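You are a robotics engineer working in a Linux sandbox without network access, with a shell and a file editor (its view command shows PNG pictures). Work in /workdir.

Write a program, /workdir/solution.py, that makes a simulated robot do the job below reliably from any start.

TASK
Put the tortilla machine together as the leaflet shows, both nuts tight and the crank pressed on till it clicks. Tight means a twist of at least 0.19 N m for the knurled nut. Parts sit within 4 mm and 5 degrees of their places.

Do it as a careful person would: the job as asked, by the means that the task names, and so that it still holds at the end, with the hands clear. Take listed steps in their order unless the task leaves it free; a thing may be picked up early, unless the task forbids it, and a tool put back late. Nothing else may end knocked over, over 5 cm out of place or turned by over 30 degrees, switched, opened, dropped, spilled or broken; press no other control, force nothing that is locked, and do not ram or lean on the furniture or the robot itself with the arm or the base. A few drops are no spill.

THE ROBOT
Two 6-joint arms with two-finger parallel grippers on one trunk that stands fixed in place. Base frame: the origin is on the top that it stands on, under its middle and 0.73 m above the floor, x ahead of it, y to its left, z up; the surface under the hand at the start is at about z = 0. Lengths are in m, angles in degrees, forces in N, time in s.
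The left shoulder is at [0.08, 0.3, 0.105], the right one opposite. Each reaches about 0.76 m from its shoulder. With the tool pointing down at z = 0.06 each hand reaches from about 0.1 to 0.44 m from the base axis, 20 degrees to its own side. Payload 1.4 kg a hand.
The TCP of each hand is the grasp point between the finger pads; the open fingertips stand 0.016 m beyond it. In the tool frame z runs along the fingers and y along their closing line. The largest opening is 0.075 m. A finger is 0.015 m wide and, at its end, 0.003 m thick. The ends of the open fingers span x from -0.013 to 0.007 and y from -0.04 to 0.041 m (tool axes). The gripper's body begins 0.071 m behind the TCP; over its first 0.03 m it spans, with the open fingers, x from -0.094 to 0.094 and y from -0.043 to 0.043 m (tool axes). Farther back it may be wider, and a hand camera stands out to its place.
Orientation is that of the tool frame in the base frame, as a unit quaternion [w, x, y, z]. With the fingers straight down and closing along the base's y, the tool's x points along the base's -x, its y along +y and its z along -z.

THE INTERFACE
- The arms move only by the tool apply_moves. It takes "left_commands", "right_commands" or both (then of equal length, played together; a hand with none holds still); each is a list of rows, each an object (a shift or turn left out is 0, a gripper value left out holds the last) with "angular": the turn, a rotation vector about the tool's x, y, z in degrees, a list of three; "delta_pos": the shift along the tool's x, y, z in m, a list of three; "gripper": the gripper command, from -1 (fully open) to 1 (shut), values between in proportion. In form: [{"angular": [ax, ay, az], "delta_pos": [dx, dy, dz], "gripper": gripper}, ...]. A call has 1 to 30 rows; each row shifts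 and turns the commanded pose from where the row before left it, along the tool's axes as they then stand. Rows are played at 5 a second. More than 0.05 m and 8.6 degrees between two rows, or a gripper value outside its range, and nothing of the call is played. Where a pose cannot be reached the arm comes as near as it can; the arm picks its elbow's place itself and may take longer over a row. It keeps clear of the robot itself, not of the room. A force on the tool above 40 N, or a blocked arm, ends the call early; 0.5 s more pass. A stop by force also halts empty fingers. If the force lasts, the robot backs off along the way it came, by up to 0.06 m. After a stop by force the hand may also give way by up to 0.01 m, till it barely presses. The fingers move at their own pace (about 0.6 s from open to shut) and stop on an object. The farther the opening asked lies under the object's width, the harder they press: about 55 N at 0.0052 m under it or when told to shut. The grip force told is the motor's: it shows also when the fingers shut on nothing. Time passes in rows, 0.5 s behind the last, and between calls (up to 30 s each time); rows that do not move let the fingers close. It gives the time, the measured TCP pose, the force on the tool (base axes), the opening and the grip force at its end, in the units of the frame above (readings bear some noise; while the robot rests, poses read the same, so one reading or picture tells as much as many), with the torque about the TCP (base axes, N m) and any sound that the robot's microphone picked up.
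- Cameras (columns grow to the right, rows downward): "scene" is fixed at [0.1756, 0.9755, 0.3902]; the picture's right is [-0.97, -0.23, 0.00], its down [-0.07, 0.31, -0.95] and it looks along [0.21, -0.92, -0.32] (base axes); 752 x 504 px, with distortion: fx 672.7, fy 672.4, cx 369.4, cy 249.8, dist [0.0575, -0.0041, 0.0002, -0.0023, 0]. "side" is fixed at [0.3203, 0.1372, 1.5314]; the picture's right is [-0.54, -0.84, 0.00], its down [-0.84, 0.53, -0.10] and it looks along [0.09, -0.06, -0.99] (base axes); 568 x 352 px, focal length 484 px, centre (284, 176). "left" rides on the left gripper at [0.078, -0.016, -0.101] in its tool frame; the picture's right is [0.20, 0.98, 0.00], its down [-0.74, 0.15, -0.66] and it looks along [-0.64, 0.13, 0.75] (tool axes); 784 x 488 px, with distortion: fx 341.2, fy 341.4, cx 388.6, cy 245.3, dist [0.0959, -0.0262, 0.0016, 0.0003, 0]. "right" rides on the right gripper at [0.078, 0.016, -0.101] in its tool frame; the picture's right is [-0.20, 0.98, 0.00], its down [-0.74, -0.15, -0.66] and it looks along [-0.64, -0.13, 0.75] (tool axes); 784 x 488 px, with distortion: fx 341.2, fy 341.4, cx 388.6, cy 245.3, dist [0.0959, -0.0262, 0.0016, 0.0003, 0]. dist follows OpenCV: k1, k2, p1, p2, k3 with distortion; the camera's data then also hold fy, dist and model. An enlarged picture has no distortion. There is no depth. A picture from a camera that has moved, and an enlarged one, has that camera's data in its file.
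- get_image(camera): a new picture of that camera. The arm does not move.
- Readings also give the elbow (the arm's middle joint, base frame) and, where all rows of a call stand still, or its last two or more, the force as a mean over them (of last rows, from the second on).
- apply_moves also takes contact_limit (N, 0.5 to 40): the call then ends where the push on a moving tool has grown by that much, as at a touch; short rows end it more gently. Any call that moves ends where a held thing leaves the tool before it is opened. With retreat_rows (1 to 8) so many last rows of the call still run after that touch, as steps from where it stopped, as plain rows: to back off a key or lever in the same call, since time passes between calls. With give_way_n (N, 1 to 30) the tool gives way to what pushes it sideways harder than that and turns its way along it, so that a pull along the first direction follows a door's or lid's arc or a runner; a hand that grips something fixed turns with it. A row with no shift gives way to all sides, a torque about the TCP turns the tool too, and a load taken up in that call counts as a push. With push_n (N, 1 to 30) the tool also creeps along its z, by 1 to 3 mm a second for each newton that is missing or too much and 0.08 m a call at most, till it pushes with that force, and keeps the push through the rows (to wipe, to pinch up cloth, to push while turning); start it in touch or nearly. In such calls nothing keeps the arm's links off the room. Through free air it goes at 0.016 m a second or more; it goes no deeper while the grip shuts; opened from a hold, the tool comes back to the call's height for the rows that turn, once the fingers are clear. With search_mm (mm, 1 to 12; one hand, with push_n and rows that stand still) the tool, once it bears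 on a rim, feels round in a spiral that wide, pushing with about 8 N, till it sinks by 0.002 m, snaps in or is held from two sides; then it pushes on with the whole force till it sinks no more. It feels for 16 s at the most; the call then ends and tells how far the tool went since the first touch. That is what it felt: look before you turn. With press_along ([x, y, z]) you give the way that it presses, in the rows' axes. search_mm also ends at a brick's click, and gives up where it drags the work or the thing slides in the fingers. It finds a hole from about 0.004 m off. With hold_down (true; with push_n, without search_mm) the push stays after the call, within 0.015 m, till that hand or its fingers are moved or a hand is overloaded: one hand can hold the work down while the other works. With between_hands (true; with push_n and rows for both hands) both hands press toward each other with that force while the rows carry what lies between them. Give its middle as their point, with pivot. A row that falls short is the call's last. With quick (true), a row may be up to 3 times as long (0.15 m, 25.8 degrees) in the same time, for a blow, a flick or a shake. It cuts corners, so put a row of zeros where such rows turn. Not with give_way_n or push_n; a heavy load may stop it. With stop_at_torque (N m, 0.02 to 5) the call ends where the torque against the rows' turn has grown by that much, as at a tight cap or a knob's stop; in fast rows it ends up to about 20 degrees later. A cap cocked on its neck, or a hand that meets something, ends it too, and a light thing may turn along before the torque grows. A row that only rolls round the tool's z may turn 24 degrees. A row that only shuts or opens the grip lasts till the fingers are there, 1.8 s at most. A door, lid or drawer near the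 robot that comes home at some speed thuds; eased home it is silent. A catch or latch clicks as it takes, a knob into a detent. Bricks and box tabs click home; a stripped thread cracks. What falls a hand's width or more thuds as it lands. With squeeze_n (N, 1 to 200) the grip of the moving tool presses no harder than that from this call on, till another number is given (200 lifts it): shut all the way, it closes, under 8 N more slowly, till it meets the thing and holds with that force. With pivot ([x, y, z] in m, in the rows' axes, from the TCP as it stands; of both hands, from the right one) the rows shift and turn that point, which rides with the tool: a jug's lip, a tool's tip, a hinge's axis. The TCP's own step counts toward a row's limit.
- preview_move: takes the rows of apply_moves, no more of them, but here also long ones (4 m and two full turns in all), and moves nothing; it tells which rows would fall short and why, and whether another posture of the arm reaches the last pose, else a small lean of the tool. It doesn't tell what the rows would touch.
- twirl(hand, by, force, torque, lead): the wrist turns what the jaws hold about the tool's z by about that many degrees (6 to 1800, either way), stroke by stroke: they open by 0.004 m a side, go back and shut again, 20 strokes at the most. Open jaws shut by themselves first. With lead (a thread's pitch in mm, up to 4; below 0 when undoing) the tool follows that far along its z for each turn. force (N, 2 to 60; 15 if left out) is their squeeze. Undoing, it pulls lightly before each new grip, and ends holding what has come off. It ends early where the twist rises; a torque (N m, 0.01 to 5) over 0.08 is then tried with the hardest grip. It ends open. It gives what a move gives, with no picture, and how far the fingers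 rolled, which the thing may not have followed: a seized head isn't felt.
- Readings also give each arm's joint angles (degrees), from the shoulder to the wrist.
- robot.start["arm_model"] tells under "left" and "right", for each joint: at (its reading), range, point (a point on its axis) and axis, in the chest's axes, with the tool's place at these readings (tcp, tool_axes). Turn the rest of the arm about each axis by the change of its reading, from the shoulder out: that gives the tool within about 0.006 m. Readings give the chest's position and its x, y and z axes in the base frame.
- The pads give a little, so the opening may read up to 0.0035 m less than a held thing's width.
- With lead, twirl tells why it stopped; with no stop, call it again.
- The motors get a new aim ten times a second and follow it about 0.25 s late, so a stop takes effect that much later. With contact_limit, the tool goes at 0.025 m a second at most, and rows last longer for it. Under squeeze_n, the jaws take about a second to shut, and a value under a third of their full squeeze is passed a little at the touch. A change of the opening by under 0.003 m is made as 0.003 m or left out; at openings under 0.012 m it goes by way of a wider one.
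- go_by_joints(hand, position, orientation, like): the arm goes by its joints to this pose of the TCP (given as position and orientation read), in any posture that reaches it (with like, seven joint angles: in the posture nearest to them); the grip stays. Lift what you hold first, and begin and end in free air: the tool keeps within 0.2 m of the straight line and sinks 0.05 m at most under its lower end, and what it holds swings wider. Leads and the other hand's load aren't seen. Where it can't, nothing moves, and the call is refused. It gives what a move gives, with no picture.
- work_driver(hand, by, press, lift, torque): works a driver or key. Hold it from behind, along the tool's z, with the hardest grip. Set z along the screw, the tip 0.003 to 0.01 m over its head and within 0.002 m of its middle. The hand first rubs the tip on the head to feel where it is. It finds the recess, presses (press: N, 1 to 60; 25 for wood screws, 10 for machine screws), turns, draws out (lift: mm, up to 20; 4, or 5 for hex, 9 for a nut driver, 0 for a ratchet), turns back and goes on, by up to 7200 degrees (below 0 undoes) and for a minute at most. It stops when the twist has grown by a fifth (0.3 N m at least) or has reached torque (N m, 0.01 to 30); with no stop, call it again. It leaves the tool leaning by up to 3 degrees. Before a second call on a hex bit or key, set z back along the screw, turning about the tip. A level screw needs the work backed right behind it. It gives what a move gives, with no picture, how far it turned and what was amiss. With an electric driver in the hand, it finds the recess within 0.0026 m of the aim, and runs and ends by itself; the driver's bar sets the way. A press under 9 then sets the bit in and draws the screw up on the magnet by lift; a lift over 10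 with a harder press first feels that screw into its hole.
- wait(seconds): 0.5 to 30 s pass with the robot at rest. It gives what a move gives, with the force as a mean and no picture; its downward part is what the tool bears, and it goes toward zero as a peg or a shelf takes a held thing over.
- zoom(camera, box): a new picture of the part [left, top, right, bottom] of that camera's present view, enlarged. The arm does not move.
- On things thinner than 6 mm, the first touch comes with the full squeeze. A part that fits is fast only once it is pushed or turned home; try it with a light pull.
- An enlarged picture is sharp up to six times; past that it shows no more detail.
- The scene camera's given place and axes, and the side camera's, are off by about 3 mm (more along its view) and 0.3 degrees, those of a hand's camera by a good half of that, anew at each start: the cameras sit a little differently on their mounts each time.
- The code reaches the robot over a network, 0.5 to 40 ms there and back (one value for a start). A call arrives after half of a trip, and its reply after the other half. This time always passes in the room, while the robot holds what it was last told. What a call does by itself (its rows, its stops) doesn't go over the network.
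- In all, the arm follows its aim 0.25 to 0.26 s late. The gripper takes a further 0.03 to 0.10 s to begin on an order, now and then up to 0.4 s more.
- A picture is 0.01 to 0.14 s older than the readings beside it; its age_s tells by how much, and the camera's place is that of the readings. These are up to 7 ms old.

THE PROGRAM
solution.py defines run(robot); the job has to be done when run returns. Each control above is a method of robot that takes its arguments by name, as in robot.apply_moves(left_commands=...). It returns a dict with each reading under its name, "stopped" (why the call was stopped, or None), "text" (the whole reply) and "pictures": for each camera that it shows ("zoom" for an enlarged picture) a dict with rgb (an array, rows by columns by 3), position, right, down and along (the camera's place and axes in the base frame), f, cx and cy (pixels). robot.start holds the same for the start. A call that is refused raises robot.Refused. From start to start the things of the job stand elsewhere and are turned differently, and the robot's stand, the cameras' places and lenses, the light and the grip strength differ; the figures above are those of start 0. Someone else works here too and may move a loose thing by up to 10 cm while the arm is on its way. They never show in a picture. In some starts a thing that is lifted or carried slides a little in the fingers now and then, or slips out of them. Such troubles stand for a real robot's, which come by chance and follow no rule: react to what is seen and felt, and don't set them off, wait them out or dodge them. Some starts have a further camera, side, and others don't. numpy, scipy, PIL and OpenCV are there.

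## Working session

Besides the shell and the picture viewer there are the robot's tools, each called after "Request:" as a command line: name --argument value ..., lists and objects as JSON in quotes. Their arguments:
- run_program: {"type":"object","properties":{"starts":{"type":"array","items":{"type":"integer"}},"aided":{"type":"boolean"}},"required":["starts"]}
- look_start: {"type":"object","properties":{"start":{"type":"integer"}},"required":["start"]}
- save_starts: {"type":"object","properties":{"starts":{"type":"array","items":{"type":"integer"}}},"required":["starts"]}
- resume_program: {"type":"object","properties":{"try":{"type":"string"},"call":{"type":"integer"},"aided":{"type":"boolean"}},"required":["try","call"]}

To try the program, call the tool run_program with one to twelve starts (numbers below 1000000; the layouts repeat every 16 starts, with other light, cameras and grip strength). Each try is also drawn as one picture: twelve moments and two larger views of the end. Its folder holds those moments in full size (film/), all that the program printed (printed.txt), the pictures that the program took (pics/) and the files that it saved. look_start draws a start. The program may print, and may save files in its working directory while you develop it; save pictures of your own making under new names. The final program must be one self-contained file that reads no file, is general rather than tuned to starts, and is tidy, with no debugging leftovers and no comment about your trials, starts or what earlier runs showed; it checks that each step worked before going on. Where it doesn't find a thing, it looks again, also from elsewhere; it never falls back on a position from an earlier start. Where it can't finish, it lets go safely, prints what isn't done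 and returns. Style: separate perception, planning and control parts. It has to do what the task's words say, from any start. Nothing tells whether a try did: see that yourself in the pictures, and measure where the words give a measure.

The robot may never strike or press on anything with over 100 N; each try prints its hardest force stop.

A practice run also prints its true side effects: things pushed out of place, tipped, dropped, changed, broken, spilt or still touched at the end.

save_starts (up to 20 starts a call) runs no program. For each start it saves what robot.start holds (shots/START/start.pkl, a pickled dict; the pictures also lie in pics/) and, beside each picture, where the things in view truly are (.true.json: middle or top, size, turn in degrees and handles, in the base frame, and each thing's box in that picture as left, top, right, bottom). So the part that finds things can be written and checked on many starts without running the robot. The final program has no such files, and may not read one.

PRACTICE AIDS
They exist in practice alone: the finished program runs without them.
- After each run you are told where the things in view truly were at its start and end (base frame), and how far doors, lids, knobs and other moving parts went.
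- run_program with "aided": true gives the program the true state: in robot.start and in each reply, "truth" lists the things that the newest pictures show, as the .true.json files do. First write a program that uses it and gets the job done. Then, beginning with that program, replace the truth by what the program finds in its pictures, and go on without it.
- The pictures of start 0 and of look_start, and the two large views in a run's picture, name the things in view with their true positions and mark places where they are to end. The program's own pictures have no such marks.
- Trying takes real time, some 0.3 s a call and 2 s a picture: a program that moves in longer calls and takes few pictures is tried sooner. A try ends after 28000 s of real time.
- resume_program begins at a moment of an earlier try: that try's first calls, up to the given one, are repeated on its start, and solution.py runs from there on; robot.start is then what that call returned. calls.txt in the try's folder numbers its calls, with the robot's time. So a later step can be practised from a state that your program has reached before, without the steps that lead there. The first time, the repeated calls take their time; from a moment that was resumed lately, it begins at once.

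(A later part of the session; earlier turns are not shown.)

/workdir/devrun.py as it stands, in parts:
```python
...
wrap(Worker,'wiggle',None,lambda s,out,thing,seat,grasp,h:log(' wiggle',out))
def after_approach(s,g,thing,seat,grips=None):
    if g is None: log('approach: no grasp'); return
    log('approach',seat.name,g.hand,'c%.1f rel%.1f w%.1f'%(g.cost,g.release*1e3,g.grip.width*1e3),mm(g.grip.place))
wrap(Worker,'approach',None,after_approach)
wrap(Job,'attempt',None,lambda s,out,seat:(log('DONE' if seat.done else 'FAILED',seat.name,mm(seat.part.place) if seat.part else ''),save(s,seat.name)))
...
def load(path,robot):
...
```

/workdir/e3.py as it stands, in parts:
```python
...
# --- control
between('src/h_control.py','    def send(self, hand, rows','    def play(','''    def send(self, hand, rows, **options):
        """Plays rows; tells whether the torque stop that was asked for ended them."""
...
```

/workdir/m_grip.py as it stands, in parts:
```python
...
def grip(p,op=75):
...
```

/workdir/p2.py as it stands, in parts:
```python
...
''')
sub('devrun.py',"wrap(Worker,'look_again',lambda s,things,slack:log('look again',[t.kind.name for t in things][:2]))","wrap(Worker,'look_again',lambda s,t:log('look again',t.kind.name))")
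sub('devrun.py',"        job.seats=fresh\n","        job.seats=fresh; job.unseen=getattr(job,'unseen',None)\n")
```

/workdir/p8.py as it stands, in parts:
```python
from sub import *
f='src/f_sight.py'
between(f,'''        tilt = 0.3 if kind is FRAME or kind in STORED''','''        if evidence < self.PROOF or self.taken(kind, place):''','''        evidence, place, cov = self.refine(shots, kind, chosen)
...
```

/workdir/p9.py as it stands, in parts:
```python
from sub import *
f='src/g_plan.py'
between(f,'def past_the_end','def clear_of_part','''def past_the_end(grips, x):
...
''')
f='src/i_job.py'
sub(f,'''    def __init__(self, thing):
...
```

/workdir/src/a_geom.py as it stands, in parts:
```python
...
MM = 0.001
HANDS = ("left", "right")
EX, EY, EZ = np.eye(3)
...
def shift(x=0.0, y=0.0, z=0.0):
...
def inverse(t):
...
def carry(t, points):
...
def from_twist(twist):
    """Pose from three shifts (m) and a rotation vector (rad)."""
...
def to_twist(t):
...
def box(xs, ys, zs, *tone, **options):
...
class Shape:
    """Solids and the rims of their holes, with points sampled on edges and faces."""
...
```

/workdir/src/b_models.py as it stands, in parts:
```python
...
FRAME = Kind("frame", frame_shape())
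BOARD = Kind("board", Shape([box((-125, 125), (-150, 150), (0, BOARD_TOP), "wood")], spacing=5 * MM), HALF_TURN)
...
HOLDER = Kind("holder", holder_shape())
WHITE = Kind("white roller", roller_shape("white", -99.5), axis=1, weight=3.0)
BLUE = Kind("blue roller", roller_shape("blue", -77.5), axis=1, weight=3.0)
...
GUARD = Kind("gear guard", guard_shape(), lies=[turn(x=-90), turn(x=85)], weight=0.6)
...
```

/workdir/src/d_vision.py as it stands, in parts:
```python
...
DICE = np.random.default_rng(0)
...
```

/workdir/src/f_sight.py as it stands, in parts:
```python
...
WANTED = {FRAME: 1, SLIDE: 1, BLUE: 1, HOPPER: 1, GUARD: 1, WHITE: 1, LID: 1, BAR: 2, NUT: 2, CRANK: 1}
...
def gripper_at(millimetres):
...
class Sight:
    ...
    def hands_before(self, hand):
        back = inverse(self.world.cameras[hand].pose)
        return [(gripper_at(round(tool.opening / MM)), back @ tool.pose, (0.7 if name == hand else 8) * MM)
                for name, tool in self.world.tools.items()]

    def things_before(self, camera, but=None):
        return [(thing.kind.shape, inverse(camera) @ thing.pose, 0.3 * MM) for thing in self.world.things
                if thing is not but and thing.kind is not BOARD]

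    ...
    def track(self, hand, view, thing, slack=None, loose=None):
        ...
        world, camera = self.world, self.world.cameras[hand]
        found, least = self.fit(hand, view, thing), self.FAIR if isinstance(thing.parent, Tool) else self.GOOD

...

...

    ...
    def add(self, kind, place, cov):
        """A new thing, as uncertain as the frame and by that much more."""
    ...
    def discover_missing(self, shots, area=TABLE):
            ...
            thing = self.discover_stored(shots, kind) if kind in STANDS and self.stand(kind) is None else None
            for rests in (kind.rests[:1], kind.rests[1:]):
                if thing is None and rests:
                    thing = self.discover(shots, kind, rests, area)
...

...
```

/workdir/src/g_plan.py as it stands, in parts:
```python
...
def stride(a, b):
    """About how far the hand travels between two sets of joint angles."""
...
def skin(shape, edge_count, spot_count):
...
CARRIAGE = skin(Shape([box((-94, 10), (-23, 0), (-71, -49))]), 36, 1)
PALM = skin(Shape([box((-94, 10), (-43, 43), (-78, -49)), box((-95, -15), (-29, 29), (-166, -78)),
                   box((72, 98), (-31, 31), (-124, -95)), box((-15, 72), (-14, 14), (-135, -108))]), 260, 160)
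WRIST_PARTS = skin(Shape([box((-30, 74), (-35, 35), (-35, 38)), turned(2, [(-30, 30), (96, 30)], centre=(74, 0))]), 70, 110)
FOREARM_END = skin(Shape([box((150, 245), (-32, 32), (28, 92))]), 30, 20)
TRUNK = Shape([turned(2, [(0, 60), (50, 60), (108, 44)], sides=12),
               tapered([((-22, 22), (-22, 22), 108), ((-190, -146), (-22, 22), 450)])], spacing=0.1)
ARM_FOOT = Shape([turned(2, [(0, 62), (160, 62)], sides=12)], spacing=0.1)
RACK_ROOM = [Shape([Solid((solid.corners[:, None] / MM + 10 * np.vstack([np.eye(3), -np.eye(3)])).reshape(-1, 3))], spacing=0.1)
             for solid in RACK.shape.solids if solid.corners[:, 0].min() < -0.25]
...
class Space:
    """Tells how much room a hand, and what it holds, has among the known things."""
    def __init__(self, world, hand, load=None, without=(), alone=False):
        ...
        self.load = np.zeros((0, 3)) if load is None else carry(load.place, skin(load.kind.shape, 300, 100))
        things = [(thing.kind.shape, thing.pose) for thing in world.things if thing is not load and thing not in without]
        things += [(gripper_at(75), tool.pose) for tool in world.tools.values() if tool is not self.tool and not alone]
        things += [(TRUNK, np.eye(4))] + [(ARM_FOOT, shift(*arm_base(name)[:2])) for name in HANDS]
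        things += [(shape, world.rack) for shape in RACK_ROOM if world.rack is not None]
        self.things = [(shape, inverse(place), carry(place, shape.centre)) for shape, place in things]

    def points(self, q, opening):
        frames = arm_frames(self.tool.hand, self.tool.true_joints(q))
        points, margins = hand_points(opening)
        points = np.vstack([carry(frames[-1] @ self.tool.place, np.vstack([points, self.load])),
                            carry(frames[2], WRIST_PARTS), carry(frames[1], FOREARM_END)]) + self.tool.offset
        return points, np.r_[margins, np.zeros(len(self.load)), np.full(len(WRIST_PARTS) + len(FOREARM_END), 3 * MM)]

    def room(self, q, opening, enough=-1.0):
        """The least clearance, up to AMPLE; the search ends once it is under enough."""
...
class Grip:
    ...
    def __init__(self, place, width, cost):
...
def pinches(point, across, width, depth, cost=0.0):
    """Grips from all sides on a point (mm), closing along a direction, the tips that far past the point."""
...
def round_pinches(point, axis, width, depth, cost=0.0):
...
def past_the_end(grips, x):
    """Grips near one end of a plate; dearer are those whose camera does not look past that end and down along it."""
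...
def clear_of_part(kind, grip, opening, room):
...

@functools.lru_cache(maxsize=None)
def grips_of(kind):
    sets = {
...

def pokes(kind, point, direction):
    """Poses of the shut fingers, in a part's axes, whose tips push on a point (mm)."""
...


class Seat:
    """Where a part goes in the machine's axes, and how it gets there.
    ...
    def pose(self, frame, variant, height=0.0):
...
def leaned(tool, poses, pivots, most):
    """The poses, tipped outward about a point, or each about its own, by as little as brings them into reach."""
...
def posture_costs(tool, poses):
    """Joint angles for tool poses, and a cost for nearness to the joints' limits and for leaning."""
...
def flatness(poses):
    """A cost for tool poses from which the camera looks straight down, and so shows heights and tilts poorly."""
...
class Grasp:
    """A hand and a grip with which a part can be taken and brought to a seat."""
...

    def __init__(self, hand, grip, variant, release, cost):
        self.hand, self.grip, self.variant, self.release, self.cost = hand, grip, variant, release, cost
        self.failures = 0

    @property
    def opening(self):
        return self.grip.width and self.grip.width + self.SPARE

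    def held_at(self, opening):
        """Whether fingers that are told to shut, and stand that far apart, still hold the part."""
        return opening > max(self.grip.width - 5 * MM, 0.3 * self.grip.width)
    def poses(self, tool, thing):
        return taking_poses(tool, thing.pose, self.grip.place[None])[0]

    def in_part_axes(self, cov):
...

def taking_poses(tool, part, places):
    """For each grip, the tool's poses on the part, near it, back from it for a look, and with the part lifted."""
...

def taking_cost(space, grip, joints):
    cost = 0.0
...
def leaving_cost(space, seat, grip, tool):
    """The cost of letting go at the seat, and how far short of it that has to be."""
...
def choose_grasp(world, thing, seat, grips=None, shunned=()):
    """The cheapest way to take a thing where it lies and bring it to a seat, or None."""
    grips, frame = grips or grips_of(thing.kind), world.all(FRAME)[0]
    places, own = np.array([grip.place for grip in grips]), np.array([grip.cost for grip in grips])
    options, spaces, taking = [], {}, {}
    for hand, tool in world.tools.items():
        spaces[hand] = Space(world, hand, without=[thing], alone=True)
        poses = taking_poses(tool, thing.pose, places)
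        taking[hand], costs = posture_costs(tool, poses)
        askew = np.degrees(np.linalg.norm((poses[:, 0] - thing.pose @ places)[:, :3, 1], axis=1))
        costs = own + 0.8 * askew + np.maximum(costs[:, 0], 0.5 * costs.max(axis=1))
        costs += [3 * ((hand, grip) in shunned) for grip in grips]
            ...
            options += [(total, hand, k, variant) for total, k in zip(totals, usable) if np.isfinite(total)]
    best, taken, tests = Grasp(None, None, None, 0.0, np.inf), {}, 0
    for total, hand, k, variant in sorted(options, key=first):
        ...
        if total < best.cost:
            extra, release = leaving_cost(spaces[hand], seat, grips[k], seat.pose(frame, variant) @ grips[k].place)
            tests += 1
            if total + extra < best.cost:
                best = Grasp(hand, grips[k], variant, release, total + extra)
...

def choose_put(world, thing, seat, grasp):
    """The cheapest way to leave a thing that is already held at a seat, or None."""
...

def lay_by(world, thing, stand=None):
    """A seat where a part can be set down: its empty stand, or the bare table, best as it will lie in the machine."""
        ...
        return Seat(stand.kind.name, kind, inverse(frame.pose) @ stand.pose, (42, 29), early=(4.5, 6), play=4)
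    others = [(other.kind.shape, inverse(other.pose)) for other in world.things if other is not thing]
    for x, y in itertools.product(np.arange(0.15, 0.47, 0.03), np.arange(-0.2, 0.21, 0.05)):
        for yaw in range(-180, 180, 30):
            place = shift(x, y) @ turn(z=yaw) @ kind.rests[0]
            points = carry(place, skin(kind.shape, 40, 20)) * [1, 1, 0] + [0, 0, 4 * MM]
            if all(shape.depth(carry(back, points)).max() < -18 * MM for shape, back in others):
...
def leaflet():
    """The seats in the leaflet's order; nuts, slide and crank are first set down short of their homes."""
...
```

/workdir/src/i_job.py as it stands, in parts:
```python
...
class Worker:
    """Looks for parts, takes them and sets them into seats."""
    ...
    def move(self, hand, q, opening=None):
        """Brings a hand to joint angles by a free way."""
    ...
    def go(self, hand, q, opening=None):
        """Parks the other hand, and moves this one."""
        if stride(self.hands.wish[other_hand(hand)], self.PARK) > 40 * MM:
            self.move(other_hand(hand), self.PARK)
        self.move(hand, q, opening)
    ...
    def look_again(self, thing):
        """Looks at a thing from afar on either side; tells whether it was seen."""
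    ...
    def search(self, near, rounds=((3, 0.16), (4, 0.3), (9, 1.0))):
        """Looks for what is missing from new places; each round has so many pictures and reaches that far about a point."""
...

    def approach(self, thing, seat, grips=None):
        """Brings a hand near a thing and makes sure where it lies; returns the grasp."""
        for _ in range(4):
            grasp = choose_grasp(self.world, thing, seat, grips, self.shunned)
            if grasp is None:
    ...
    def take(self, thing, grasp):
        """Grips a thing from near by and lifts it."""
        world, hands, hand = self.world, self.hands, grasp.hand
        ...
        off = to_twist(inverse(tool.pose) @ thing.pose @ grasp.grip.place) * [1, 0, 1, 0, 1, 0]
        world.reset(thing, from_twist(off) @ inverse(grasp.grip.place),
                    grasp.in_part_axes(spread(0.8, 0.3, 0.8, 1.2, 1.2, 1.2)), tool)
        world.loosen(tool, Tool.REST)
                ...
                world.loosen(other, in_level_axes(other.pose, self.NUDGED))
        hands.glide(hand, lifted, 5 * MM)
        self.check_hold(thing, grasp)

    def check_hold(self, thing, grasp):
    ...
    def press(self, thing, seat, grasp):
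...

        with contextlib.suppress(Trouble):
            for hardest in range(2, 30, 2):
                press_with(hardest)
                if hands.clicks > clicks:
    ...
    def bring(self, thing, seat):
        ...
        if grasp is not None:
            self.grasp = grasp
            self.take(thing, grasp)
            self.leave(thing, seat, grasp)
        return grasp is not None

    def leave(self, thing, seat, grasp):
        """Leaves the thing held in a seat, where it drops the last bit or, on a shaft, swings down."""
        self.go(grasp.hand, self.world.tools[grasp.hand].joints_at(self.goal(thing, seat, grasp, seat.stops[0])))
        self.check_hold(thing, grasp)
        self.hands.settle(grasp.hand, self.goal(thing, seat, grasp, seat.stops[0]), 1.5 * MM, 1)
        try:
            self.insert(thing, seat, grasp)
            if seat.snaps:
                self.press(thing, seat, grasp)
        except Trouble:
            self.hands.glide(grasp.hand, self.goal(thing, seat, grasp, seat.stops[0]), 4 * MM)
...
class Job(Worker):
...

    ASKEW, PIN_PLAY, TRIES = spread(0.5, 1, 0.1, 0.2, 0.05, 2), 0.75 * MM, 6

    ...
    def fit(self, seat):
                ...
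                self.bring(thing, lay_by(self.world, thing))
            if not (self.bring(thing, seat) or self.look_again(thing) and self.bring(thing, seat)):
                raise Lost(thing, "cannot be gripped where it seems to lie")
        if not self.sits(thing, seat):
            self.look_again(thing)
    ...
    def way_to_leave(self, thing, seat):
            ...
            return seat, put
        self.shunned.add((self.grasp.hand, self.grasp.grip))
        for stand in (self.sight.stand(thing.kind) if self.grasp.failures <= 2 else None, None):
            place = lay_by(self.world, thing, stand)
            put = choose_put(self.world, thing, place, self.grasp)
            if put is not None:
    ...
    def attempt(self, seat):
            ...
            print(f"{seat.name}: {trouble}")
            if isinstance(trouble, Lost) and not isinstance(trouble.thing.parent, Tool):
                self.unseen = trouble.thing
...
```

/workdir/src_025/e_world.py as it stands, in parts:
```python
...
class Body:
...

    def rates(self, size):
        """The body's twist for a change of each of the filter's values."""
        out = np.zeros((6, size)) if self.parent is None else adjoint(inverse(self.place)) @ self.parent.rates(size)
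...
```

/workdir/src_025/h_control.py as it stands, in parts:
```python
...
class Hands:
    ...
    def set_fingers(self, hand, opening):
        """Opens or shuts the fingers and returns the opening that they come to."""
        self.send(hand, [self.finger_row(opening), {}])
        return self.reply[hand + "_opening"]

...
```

View /workdir/v/a.jpg

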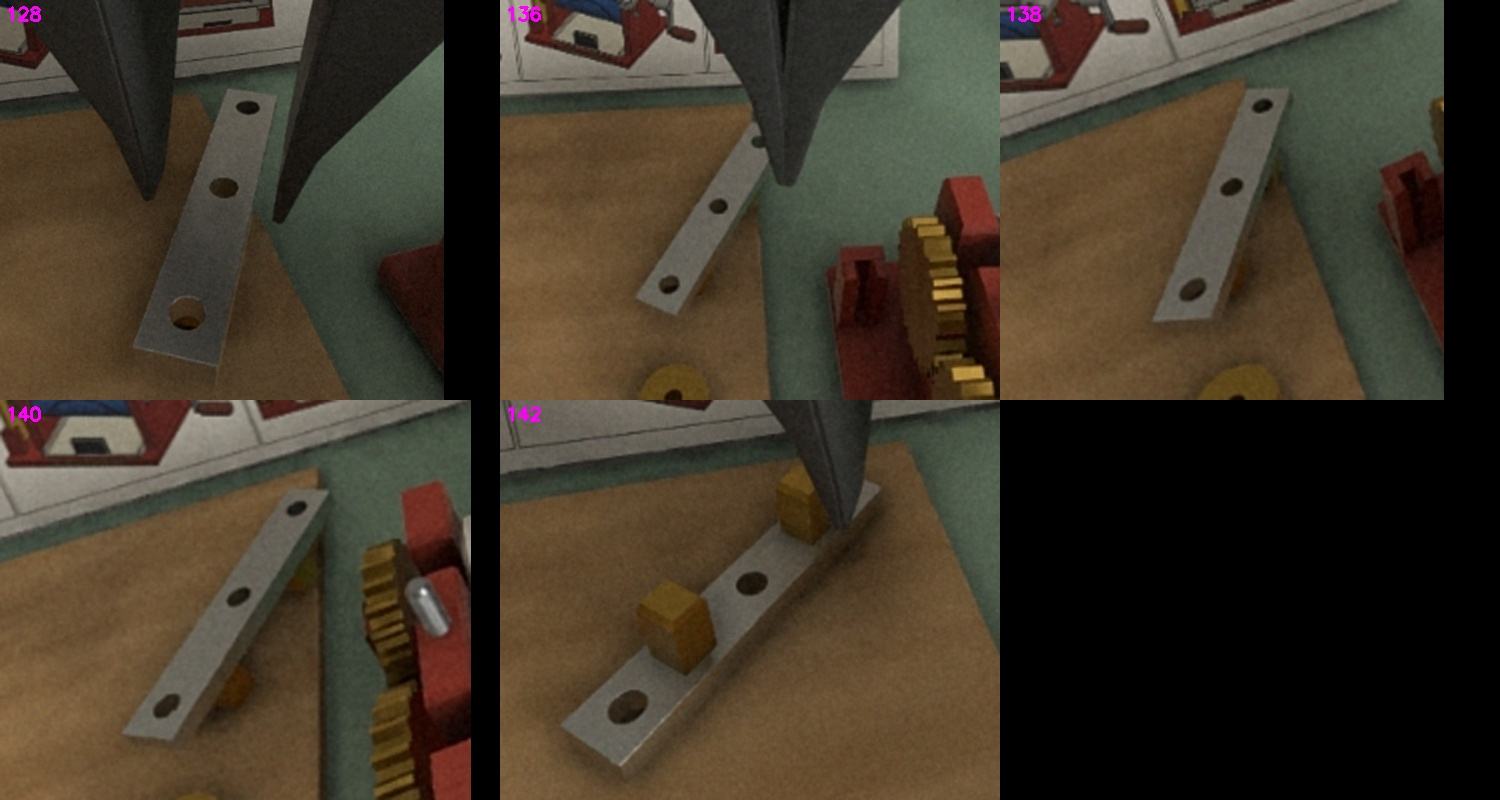

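```bash
cd /workdir && for d in runs/02[4-9]_start* runs/030_start*; do f=$d/printed.txt; [ -s $f ] && grep -q ":" $f && echo "$(basename $d): $(grep ':' $f | cut -c1-60 | uniq | head -4 | tr '\n' ';')"; done; echo; grep -H " look " runs/02[4-9]_start*/log.txt | python -c "
import sys,re
for l in sys.stdin:
    m=re.search(r'moved \(([-\d. ]+)\|([-\d. ]+)\)',l)
    if m:
        t=list(map(float,m[1].split())); r=list(map(float,m[2].split()))
        if sum(x*x for x in t)**.5>9: print(l[5:130].replace('/log.txt',''))
"
```

```text
024_start1: gear guard: the gear guard does not go in;gear guard: the gear guard is not where it was;gear guard: the gear guard cannot be gripped where it lies;
024_start10: nut: the left hand was stopped (stopped in row 6 (left hand);gear guard: the gear guard does not go in;gear guard: the gear guard is not where it was;gear guard: the gear guard cannot be gripped where it lies;
024_start15: nut: the nut is not where it was;nut: the right hand was stopped (stopped in row 5 (right han;nut: no nut is to be seen;
024_start5: nut: the nut is not where it was;gear guard: the gear guard does not go in;gear guard: the left hand was stopped (stopped in row 4 (lef;gear guard: the gear guard cannot be gripped where it lies;
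024_start7: gear guard: the gear guard does not go in;gear guard: the gear guard is not where it was;gear guard: the gear guard cannot be gripped where it lies;
025_start16: gear guard: the gear guard does not sit right;gear guard: the gear guard cannot be gripped where it lies;hopper: the hopper does not go in;lid: the lid is not where it was;
025_start18: gear guard: the gear guard does not sit right;gear guard: the gear guard cannot be gripped where it lies;slide: the slide is not where it was;
025_start22: gear guard: the gear guard does not sit right;gear guard: the gear guard cannot be gripped where it lies;
025_start25: gear guard: the gear guard does not sit right;gear guard: the gear guard cannot be gripped where it lies;slide: the slide is not yet at its stop;
025_start29: lid: the lid is not where it was;
026_start32: bearing bar: the left hand was stopped (stopped in row 6 (le;slide: the slide is not yet at its stop;
026_start35: bearing bar: the left hand was stopped (stopped in row 6 (le;lid: the right hand was stopped (stopped in row 6 (right han;
026_start43: slide: the slide is not where it was;
026_start46: white roller: the white roller is not where it was;white roller: no free way for the left hand;
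027_start46: bearing bar: the bearing bar is not where it was;nut: the nut does not go in;gear guard: the gear guard cannot be gripped where it lies;
027_start55: hopper: the right hand was stopped (stopped in row 2 (right ;
027_start63: gear guard: the left hand was stopped (stopped in row 5 (lef;gear guard: the gear guard cannot be gripped where it lies;
028_start79: nut: the nut is not where it was;
029_start66: nut: the nut is not where it was;nut: the nut cannot be gripped where it lies;
030_start100: nut: the nut is not where it was;
030_start107: bearing bar: the bearing bar is not where it was;bearing bar: the left hand was stopped (stopped in row 1 (le;bearing bar: the bearing bar is not where it was;bearing bar: the bearing bar cannot be gripped where it seem;

024_start5:[457 842s]  look l gear guard merit 0.87  moved (-7.6 6.6 -1.5|-0.4 2.0 -0.1) at (-10.4 99.5 18.0|-0.3 2.2
024_start5:[463 855s]  look l gear guard merit 0.90  moved (17.3 -3.1 -2.2|-2.0 -11.9 1.8) at (-9.6 104.9 41.3|0.6 -6
024_start7:[434 782s]  look l gear guard merit 0.89  moved (-1.3 10.7 1.6|6.8 -0.6 -0.0) at (-2.1 106.6 54.5|6.8 -0.4
025_start22:[311 610s]  look l gear guard merit 0.82  moved (-0.7 -0.9 10.1|1.7 -1.9 -0.2) at (-1.9 94.5 20.5|1.7 -1.
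029_start73:[50 102s]  look l white roller merit 0.74  moved (3.7 2.1 -11.1|0.5 -3.0 -0.1) at (29.0 -0.8 128.6|0.4 -3
029_start78:[84 159s]  look l blue roller merit 0.83  moved (4.2 0.8 -9.9|0.4 0.7 0.1) at (-21.3 -2.0 126.1|0.2 0.5 0
```

```bash
cd /workdir && cp -r src src_030
cat > p10.py <<'E'
from sub import *
f='src/g_plan.py'
sub(f,'''PALM = skin(Shape([box((-94, 10), (-43, 43), (-78, -49)), box((-95, -15), (-29, 29), (-166, -78)),
                   box((72, 98), (-31, 31), (-124, -95)), box((-15, 72), (-14, 14), (-135, -108))]), 260, 160)
''','''HAND_BODY = Shape([box((-94, 10), (-43, 43), (-78, -49)), box((-95, -15), (-29, 29), (-166, -78)),
                   box((72, 98), (-31, 31), (-124, -95)), box((-15, 72), (-14, 14), (-135, -108))])
PALM = skin(HAND_BODY, 260, 160)
''')
between(f,'''        things = [(thing.kind.shape, thing.pose) for thing in world.things if thing is not load''','''    def points(self, q, opening):''',
'''        things = [(thing.kind.shape, thing.pose) for thing in world.things if thing is not load and thing not in without]
        things += [(TRUNK, np.eye(4))] + [(ARM_FOOT, shift(*arm_base(name)[:2])) for name in HANDS]
        things += [(shape, world.rack) for shape in RACK_ROOM if world.rack is not None]
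        self.things = [(shape, inverse(place), carry(place, shape.centre)) for shape, place in things]
        if not alone:
            self.add_hand(world.tools[other_hand(hand)].pose, world.tools[other_hand(hand)].opening)

    def add_hand(self, place, opening):
        self.things += [(shape, inverse(place), carry(place, shape.centre))
                        for shape in (gripper_at(round(opening / MM)), HAND_BODY)]

''')
between(f,'''@functools.lru_cache(maxsize=None)
def grips_of(kind):''','''def pokes(''','''def usable(kind, sets):
    grips = itertools.chain(*sets.get("roller" if kind in (WHITE, BLUE) else kind.name, list)())
    return [grip for grip in grips if clear_of_part(kind, grip, grip.width + 4 * MM, 0.8 * MM)]


@functools.lru_cache(maxsize=None)
def grips_of(kind):
    """The grips in which a part can be built in."""
    return usable(kind, {
        "roller": lambda: [round_pinches((0, 5, 0), 1, 46, 11), round_pinches((0, 5, 0), 1, 46, 6, 0.6)],
        "bearing bar": lambda: [pinches((x, 0, 22.8), EY, 18, depth, abs(x) / 20 + (8 - depth) / 5)
                                for x in (0, -14, 14, -36, 36) for depth in (8, 5)],
        "nut": lambda: [round_pinches((0, 0, 10), 2, 24.8, 5)],
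        "gear guard": lambda: [past_the_end(pinches((x, -4, 96.8), EY, 12, depth, (11 - depth) / 8), x)
                               for x in (-36, 36) for depth in (11, 7)],
        "hopper": lambda: [pinches((0, side * 49.55, 44), EY, 3, 9, 0.3) for side in SIDES]
        + [pinches((side * 35.4, y, 44), EX, 3, 9, abs(y) / 30) for side in SIDES for y in (0, -18, 18)],
        "lid": lambda: [round_pinches((0, 0, 29.5), 2, 25.4, 8)],
        "slide": lambda: [pinches((-59, 0, 21), EY, 38.4, 7), pinches((-59, 0, 22), EX, 5.8, 9)],
        "crank": lambda: [pinches((x, -22.8, 0), EY, 4.8, 5.5, (x - 21.5) / 5) for x in (21.5, 24)],
    })


@functools.lru_cache(maxsize=None)
def lifting_grips_of(kind):
    """The grips in which a part that has fallen over, or lies hemmed in, can at least be lifted."""
    return grips_of(kind) + usable(kind, {
        "roller": lambda: [pinches(carry(turn(y=angle), (0, 81.75, 16)), EY, 7.5, 7) for angle in range(0, 360, 30)],
        "bearing bar": lambda: [pinches((side * 23.5, 0, 8), across, width, 4)
                                for side in SIDES for across, width in ((EX, 9.9), (EY, 11.3))]
        + [pinches((side * 41, 0, 22.8), EZ, 7.8, 5) for side in SIDES],
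        "nut": lambda: [round_pinches((0, 0, 10), 2, 24.8, 2.5)],
        "gear guard": lambda: [pinches((x, -6, 96.85), EZ, 3.5, depth, (3 - depth) / 2) for x in (-25, 0, 25) for depth in (3, 1.5, 0)]
        + [pinches((x, 0, z), EY, 4, 7) for x in (-47, 0, 47) for z in (6, 45, 85)],
        "hopper": lambda: [pinches((side * 40, y, 9.5), EX, 10, 1, abs(y) / 30) for side in SIDES for y in (-56, 56)],
        "lid": lambda: [pinches((0, 0, 4), EX, 66, 3)]
        + [pinches(point, EZ, 12, 9) for side in SIDES for point in ((side * 28, 0, 6), (0, side * 42, 6))],
    })


''')
sub(f,'''    def __init__(self, hand, grip, variant, release, cost):
        self.hand, self.grip, self.variant, self.release, self.cost = hand, grip, variant, release, cost
        self.failures = 0
''','''    def __init__(self, hand, grip, variant, release, cost, meeting=None):
        self.hand, self.grip, self.variant, self.release, self.cost = hand, grip, variant, release, cost
        self.meeting, self.failures = meeting, 0
''')
sub(f,'''        return taking_poses(tool, thing.pose, self.grip.place[None])[0]
''','''        return taking_poses(tool, thing.pose, self.grip.place[None], thing.held)[0]
''')
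between(f,'def taking_poses(','def taking_cost(','''def taking_poses(tool, part, places, in_the_air):
    """For each grip, the tool's poses on the part, near it, back from it for a look, and with the part lifted."""
    points, origin, lift = (part @ places)[:, :3, 3], part[:3, 3], 0.0 if in_the_air else Grasp.LIFT
    tools = leaned(tool, part @ places, points, 6)
    return np.stack([tools, leaned(tool, tools @ shift(z=-Grasp.NEAR), origin, 4),
                     leaned(tool, tools @ shift(z=-Grasp.BACK), points, 16),
                     leaned(tool, shift(z=lift) @ tools, origin + lift * EZ, 8)], axis=1)


def taking_postures(tool, thing, grips, shunned):
    """For each grip, the joint angles of its taking poses, and a cost that does not yet count the room."""
    places = np.array([grip.place for grip in grips])
    poses = taking_poses(tool, thing.pose, places, thing.held)
    joints, costs = posture_costs(tool, poses)
    askew = np.degrees(np.linalg.norm((poses[:, 0] - thing.pose @ places)[:, :3, 1], axis=1))
    own = [grip.cost + 3 * ((tool.hand, grip) in shunned) for grip in grips]
    return joints, own + 0.8 * askew + np.maximum(costs[:, 0], 0.5 * costs.max(axis=1))


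def seating_postures(tool, frame, seat, grips, costs):
    """The grips (by number) and variants in which a hand reaches a seat, each with its cost added to the one given."""
    places, some = np.array([grip.place for grip in grips]), np.flatnonzero(np.isfinite(costs))
    for variant, extra in seat.variants:
        goals = np.array([seat.pose(frame, variant, height) for height in (0, seat.stops[0])]) @ places[some, None]
        totals = costs[some] + extra + posture_costs(tool, goals)[1].max(axis=1) + flatness(goals[:, 0])
        yield from ((total, tool.hand, k, variant) for total, k in zip(totals, some) if np.isfinite(total))


''')
between(f,'''    places, own = np.array([grip.place for grip in grips]), np.array([grip.cost for grip in grips])
''','''    best, taken, tests =''','''    options, spaces, taking = [], {}, {}
    for hand, tool in world.tools.items():
        if thing.parent is not tool:
            spaces[hand] = Space(world, hand, without=[thing], alone=not thing.held)
            taking[hand], costs = taking_postures(tool, thing, grips, shunned)
            options += seating_postures(tool, frame, seat, grips, costs)
''')
sub(f,'''            extra, release = leaving_cost(spaces[hand], seat, grips[k], seat.pose(frame, variant) @ grips[k].place)
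            tests += 1
''','''            extra, release = leaving_cost(Space(world, hand, without=[thing], alone=True), seat, grips[k],
                                          seat.pose(frame, variant) @ grips[k].place)
            tests += 1
''')
sub(f,'''def choose_put(world''','''def passable(options, more_cost, count=40):
    """A mixed handful of the cheaper options, as pairs of cost and grip number, that a further cost leaves possible."""
    options = sorted(options, key=lambda option: option[0] + DICE.uniform(0, 3))[:300]
    totals = ((cost + more_cost(*rest), rest[0]) for cost, _, *rest in options)
    return list(itertools.islice((total for total in totals if np.isfinite(total[0])), count))


def holding_costs(tool, meetings, grip):
    """The cost of each of a part's poses in the air for a hand that comes from its own side to hold it there."""
    poses = (meetings @ grip.place)[:, None] @ np.array([np.eye(4), shift(z=-Grasp.BACK)])
    return np.where(side_of(tool.hand) * poses[:, 0, 1, 2] < -0.2, posture_costs(tool, poses)[1].max(axis=1), np.inf)


def meeting_cost(world, thing, meeting, grips):
    """How crowded it is when both hands, each in its grip, hold a thing at that pose or draw back from it."""
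    cost = 0.0
    for hand, tool in world.tools.items():
        space, other = Space(world, hand, without=[thing], alone=True), grips[other_hand(hand)]
        space.add_hand(meeting @ other.place, other.width + 6 * MM)
        cost += taking_cost(space, grips[hand], tool.joints_at(taking_poses(tool, meeting, grips[hand].place[None], True)[0]))
    return cost


def choose_relay(world, thing, seat, grips, shunned):
    """A grasp that lifts a thing, with a meeting pose in the air from which the other hand can bring it to a seat, or None."""
    frame, finals, options = world.all(FRAME)[0], grips_of(thing.kind), []
    meetings = np.array([pose(DICE.uniform((0.22, -0.08, 0.22), (0.34, 0.08, 0.28)), axes) @ pose(-thing.kind.shape.centre)
                         for axes in Rotation.from_quat(DICE.normal(size=(1200, 4))).as_matrix()])
    for hand in HANDS:
        giver, taker = world.tools[hand], world.tools[other_hand(hand)]
        here, there = (Space(world, tool.hand, without=[thing], alone=True) for tool in (giver, taker))
        joints, costs = taking_postures(giver, thing, grips, shunned)
        lifts = passable([(costs[k], hand, k) for k in np.flatnonzero(np.isfinite(costs))],
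                         lambda k: taking_cost(here, grips[k], joints[k]))
        puts = lifts and passable(seating_postures(taker, frame, seat, finals, np.array([grip.cost for grip in finals])),
                                  lambda k, way: leaving_cost(there, seat, finals[k], seat.pose(frame, way) @ finals[k].place)[0])
        gives = [(cost + holding_costs(giver, meetings, grips[k]), grips[k]) for cost, k in lifts]
        takes = [(cost + holding_costs(taker, meetings, finals[k]), finals[k]) for cost, k in puts]
        options += [(np.min(give + take), hand, meetings[np.argmin(give + take)], {hand: lift, taker.hand: final})
                    for (give, lift), (take, final) in itertools.product(gives, takes)]
    best = Grasp(None, None, None, 0.0, np.inf)
    for total, hand, meeting, pair in sorted(options, key=first)[:900]:
        if total < best.cost:
            total += meeting_cost(world, thing, meeting, pair)
        if total < best.cost:
            best = Grasp(hand, pair[hand], np.eye(4), 0.0, total, meeting)
    return best if best.hand else None


def choose_put(world''')
between(f,'def lay_by(','''    others = [(other.kind.shape''','''def lay_by(world, thing, stand=None, rest=0):
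    """A seat where a part can be set down: its empty stand, or the bare table, best as it will lie in the machine."""
    frame, kind, spots = world.all(FRAME)[0], thing.kind, []
    if stand is not None and stand.parent is None:
        return Seat(stand.kind.name, kind, inverse(frame.pose) @ stand.pose, (42, 29), early=(4.5, 6), play=4)
''')
sub(f,'turn(z=yaw) @ kind.rests[0]\n            points','turn(z=yaw) @ kind.rests[rest]\n            points')
f='src/e_world.py'
sub(f,'''    def rates(self, size):
        """The body's twist''','''    @property
    def held(self):
        return isinstance(self.parent, Tool)

    def rates(self, size):
        """The body's twist''')
f='src/f_sight.py'
sub(f,'self.FAIR if isinstance(thing.parent, Tool) else','self.FAIR if thing.held else')
between(f,'''        back = inverse(self.world.cameras[hand].pose)
        return [(gripper_at''','''    def things_before''','''        back = inverse(self.world.cameras[hand].pose)
        margins = {hand: 0.7, other_hand(hand): 3 if self.world.load(other_hand(hand)) else 8}
        return [(gripper_at(round(tool.opening / MM)), back @ tool.pose, margins[name] * MM)
                for name, tool in self.world.tools.items()]

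''')
sub(f,'''            for rests in (kind.rests[:1], kind.rests[1:]):
''','''            for rests in [kind.rests] if self.world.all(BOARD) else (kind.rests[:1], kind.rests[1:]):
''')
f='src/h_control.py'
sub(f,'''        self.send(hand, [self.finger_row(opening), {}])
        return''','''        with contextlib.suppress(Trouble):
            self.send(hand, [self.finger_row(opening), {}])
        return''')
f='src/i_job.py'
sub(f,'''        """Parks the other hand, and moves this one."""
        if stride(self.hands.wish[other_hand(hand)], self.PARK) > 40 * MM:
''','''        """Parks the other hand, unless that holds something, and moves this one."""
        if stride(self.hands.wish[other_hand(hand)], self.PARK) > 40 * MM and self.world.load(other_hand(hand)) is None:
''')
sub(f,'def approach(self, thing, seat, grips=None):','def approach(self, thing, seat, grips=None, choose=choose_grasp):')
sub(f,'grasp = choose_grasp(self.world, thing, seat, grips, self.shunned)','grasp = choose(self.world, thing, seat, grips, self.shunned)')
sub(f,'"""Grips a thing from near by and lifts it."""','"""Grips a thing from near by and lifts it, or takes it from the other hand."""')
sub(f,'''        world.reset(thing, from_twist(off) @ inverse(grasp.grip.place),
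''','''        given, self.grasp = thing.held and self.grasp, grasp
        world.reset(thing, from_twist(off) @ inverse(grasp.grip.place),
''')
sub(f,'''        hands.glide(hand, lifted, 5 * MM)
''','''        if given:
            self.let_go(given.hand, thing, given.grip)
            self.move(given.hand, self.PARK)
        hands.glide(hand, lifted, 5 * MM)
''')
sub(f,'''            self.grasp = grasp
            self.take(thing, grasp)
            self.leave(thing, seat, grasp)
        return grasp is not None
''','''            self.take(thing, grasp)
            self.leave(thing, seat, grasp)
        return grasp is not None

    def hand_over(self, thing, seat):
        """Lifts a thing that lies awkwardly and holds it out for the other hand to bring; tells whether there was a way."""
        grasp = self.approach(thing, seat, lifting_grips_of(thing.kind), choose_relay)
        if grasp is None:
            return False
        self.take(thing, grasp)
        self.move(grasp.hand, self.world.tools[grasp.hand].joints_at(grasp.meeting @ inverse(thing.place)))
        self.check_hold(thing, grasp)
        return self.bring(thing, seat)
''')
sub(f,'''            if not (self.bring(thing, seat) or self.look_again(thing) and self.bring(thing, seat)):
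''','''            if not (self.bring(thing, seat)
                    or self.look_again(thing) and (self.bring(thing, seat) or self.hand_over(thing, seat))):
''')
sub(f,'''        for stand in (self.sight.stand(thing.kind) if self.grasp.failures <= 2 else None, None):
            place = lay_by(self.world, thing, stand)
''','''        for rest in [0, *range(len(thing.kind.rests))]:
            place, stand = lay_by(self.world, thing, stand, rest), None
''')
sub(f,'''        self.shunned.add((self.grasp.hand, self.grasp.grip))
''','''        self.shunned.add((self.grasp.hand, self.grasp.grip))
        stand = self.sight.stand(thing.kind) if self.grasp.failures <= 2 else None
''')
sub(f,'not isinstance(trouble.thing.parent, Tool)','not trouble.thing.held')
sub(f,'0.75 * MM, 6','0.75 * MM, 8')
sub('devrun.py','def after_approach(s,g,thing,seat,grips=None):','def after_approach(s,g,thing,seat,grips=None,choose=None):')
sub('devrun.py',"mm(g.grip.place))\n","mm(g.grip.place),'' if g.meeting is None else 'MEETING '+mm(g.meeting))\n")
E
python p10.py && cat > t54.py <<'E'
"""offline: relay planner on overturned parts. python t54.py name count"""
from devtools import *
from t14 import truth_world
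def mm(T): t=to_twist(T); return '(%.0f %.0f %.0f|%.0f %.0f %.0f)'%(*t[:3]*1e3,*np.degrees(t[3:]))
R=np.random.default_rng(1)
def lean(T): return np.degrees(np.arccos(-T[2,2]))
for name in sys.argv[2:]:
  for s in range(int(sys.argv[1])):
    kind=[k for k in WANTED if name in k.name][0]
    for r,rest in enumerate(kind.rests[1:],1):
        w=truth_world(int(R.integers(16))); frame=w.all(FRAME)[0]; used=[]
        for seat in leaflet():
            th=[t for t in w.all(seat.kind) if t not in used][0]
            if seat.kind is kind: break
            th.place=seat.pose(frame,np.eye(4)); used.append(th)
        for o in w.things:
            if o.kind is HOLDER and kind is GUARD: o.place=shift(5,5)
        c=carry(th.pose,kind.shape.centre)-[0.03*(kind is GUARD),0,0]
        if kind is GUARD: c[1]-=0.09
        th.place=shift(c[0],c[1],0.008)@turn(z=R.uniform(0,360))@rest
        t0=time.time(); d=choose_grasp(w,th,seat); t1=time.time()
        if d: print(name,r,'direct %.1f'%d.cost); continue
        g=choose_relay(w,th,seat,lifting_grips_of(kind),()); t2=time.time()
        if g is None: print(name,r,(c*1e3).round(),'NONE %.0f %.0f'%(t1-t0,t2-t1),flush=True); continue
        tool=w.tools[g.hand]; la=lean(th.pose@g.grip.place)
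        tool.q=tool.joints_at(g.meeting@g.grip.place); tool.opening=g.grip.width; th.parent,th.place=tool,inverse(g.grip.place)
        b=choose_grasp(w,th,seat)
        print(name,r,(c*1e3).round(),g.hand[0],'c%.1f w%.1f'%(g.cost,g.grip.width*1e3),'lean %.0f'%la,'meet',tool.q.round(),b and ('c%.1f'%b.cost,w.tools[b.hand].joints_at(th.pose@b.grip.place).round().tolist()),'%.0f %.0f'%(t1-t0,t2-t1),flush=True)
E
(python t54.py 4 bar guard > o1.txt 2>&1 & python t54.py 2 nut lid hopper > o2.txt 2>&1; wait); cat o1.txt o2.txt
```

```text
bar 1 [440. 240.  22.] l c7.5 w7.8 lean 14 meet [ 37. -22. 119.  30.  48.   1.] ('c1.8', [72.0, -18.0, 109.0, 47.0, 109.0, -105.0]) 0 1
bar 2 [440. 240.  22.] l c5.9 w11.3 lean 0 meet [ 66. -33. 132.  17. 101. -16.] ('c3.8', [27.0, -1.0, 117.0, 45.0, 23.0, 90.0]) 0 1
bar 1 [440. 240.  22.] l c5.7 w7.8 lean 10 meet [ 71.  11.  66.  67.  97. -80.] ('c2.4', [18.0, -6.0, 92.0, 60.0, 39.0, 19.0]) 0 1
bar 2 [445. 209.  22.] l c5.9 w9.9 lean 20 meet [ 23. -28. 130.  12.  38.  39.] ('c2.9', [34.0, -2.0, 112.0, 28.0, 40.0, 99.0]) 0 1
bar 1 [440. 190.  22.] l c6.9 w9.9 lean 10 meet [36. 16. 76. 59. 50. 76.] ('c2.6', [65.0, -28.0, 124.0, 36.0, 112.0, -105.0]) 0 1
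bar 2 [440. 240.  22.] l c5.8 w9.9 lean 0 meet [ 27.  -7. 113.  14.  47.  64.] ('c3.4', [20.0, 10.0, 99.0, 56.0, 29.0, 103.0]) 0 2
bar 1 [440. 240.  22.] l c7.1 w7.8 lean 14 meet [34. -3. 96. 57. 55. 75.] ('c1.6', [37.0, -1.0, 85.0, 70.0, 58.0, 51.0]) 0 1
bar 2 [446. 171.  22.] l c6.1 w9.9 lean 10 meet [ 43. -25. 118.  31.  72.  57.] ('c4.1', [30.0, -7.0, 121.0, 31.0, 33.0, 104.0]) 0 1
guard 1 [439. 295.  58.] l c11.1 w3.5 lean 0 meet [ 70.  -7.  92.  47.  87. -25.] ('c9.1', [47.0, -43.0, 115.0, 52.0, 86.0, 51.0]) 0 1
guard 2 [439. 295.  58.] NONE 0 0
guard 1 [439. 295.  58.] l c11.9 w3.5 lean 0 meet [ 27. -16. 111.  55.  62.  83.] ('c10.9', [80.0, -28.0, 141.0, -11.0, 143.0, 60.0]) 0 1
guard 2 [439. 295.  58.] NONE 0 0
guard 1 [439. 195.  58.] l c7.6 w3.5 lean 20 meet [ 49.  -1.  89.  58.  43. -14.] ('c3.6', [90.0, -29.0, 111.0, 64.0, 132.0, -58.0]) 0 1
guard 2 [443. 359.  58.] NONE 0 0
guard 1 [439. 295.  58.] l c10.2 w3.5 lean 0 meet [ 62.  -5.  95.  52. 102.   0.] ('c9.2', [23.0, -1.0, 95.0, 60.0, 36.0, 7.0]) 0 1
guard 2 [439. 245.  58.] NONE 0 0
nut 1 direct 0.2
nut 2 direct 2.1
nut 3 [488. 306.  16.] l c8.3 w24.8 lean 37 meet [ 44. -11. 101.  48.  50. -18.] ('c4.4', [34.0, -21.0, 127.0, 13.0, 28.0, -10.0]) 0 2
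nut 4 [386. 126.  11.] l c7.6 w24.8 lean 20 meet [ 14. -14. 121.   3.  22.   7.] ('c2.9', [38.0, -5.0, 108.0, 19.0, 65.0, 94.0]) 0 3
nut 1 direct 2.3
nut 2 direct 3.1
nut 3 direct 2.6
nut 4 [436. 292.  16.] l c8.5 w24.8 lean 0 meet [  43.  -44.  153.   -5.   79. -108.] ('c2.7', [34.0, 26.0, 71.0, 73.0, 37.0, 92.0]) 0 1
lid 1 [ 356. -193.   23.] NONE 0 0
lid 1 [ 360. -167.   23.] NONE 0 0
hopper 1 [ 459. -188.   34.] NONE 0 0
hopper 2 [ 474. -188.   34.] r c8.1 w10.0 lean 0 meet [ 37. -31. 142.  -4.  60. -46.] ('c3.3', [22.0, -2.0, 105.0, 29.0, 39.0, 104.0]) 0 0
hopper 1 direct 3.1
hopper 2 [ 446. -174.   34.] r c8.7 w10.0 lean 40 meet [ 28. -18. 112.  19.  52. 104.] ('c3.3', [26.0, -24.0, 123.0, 11.0, 66.0, 109.0]) 0 1
```

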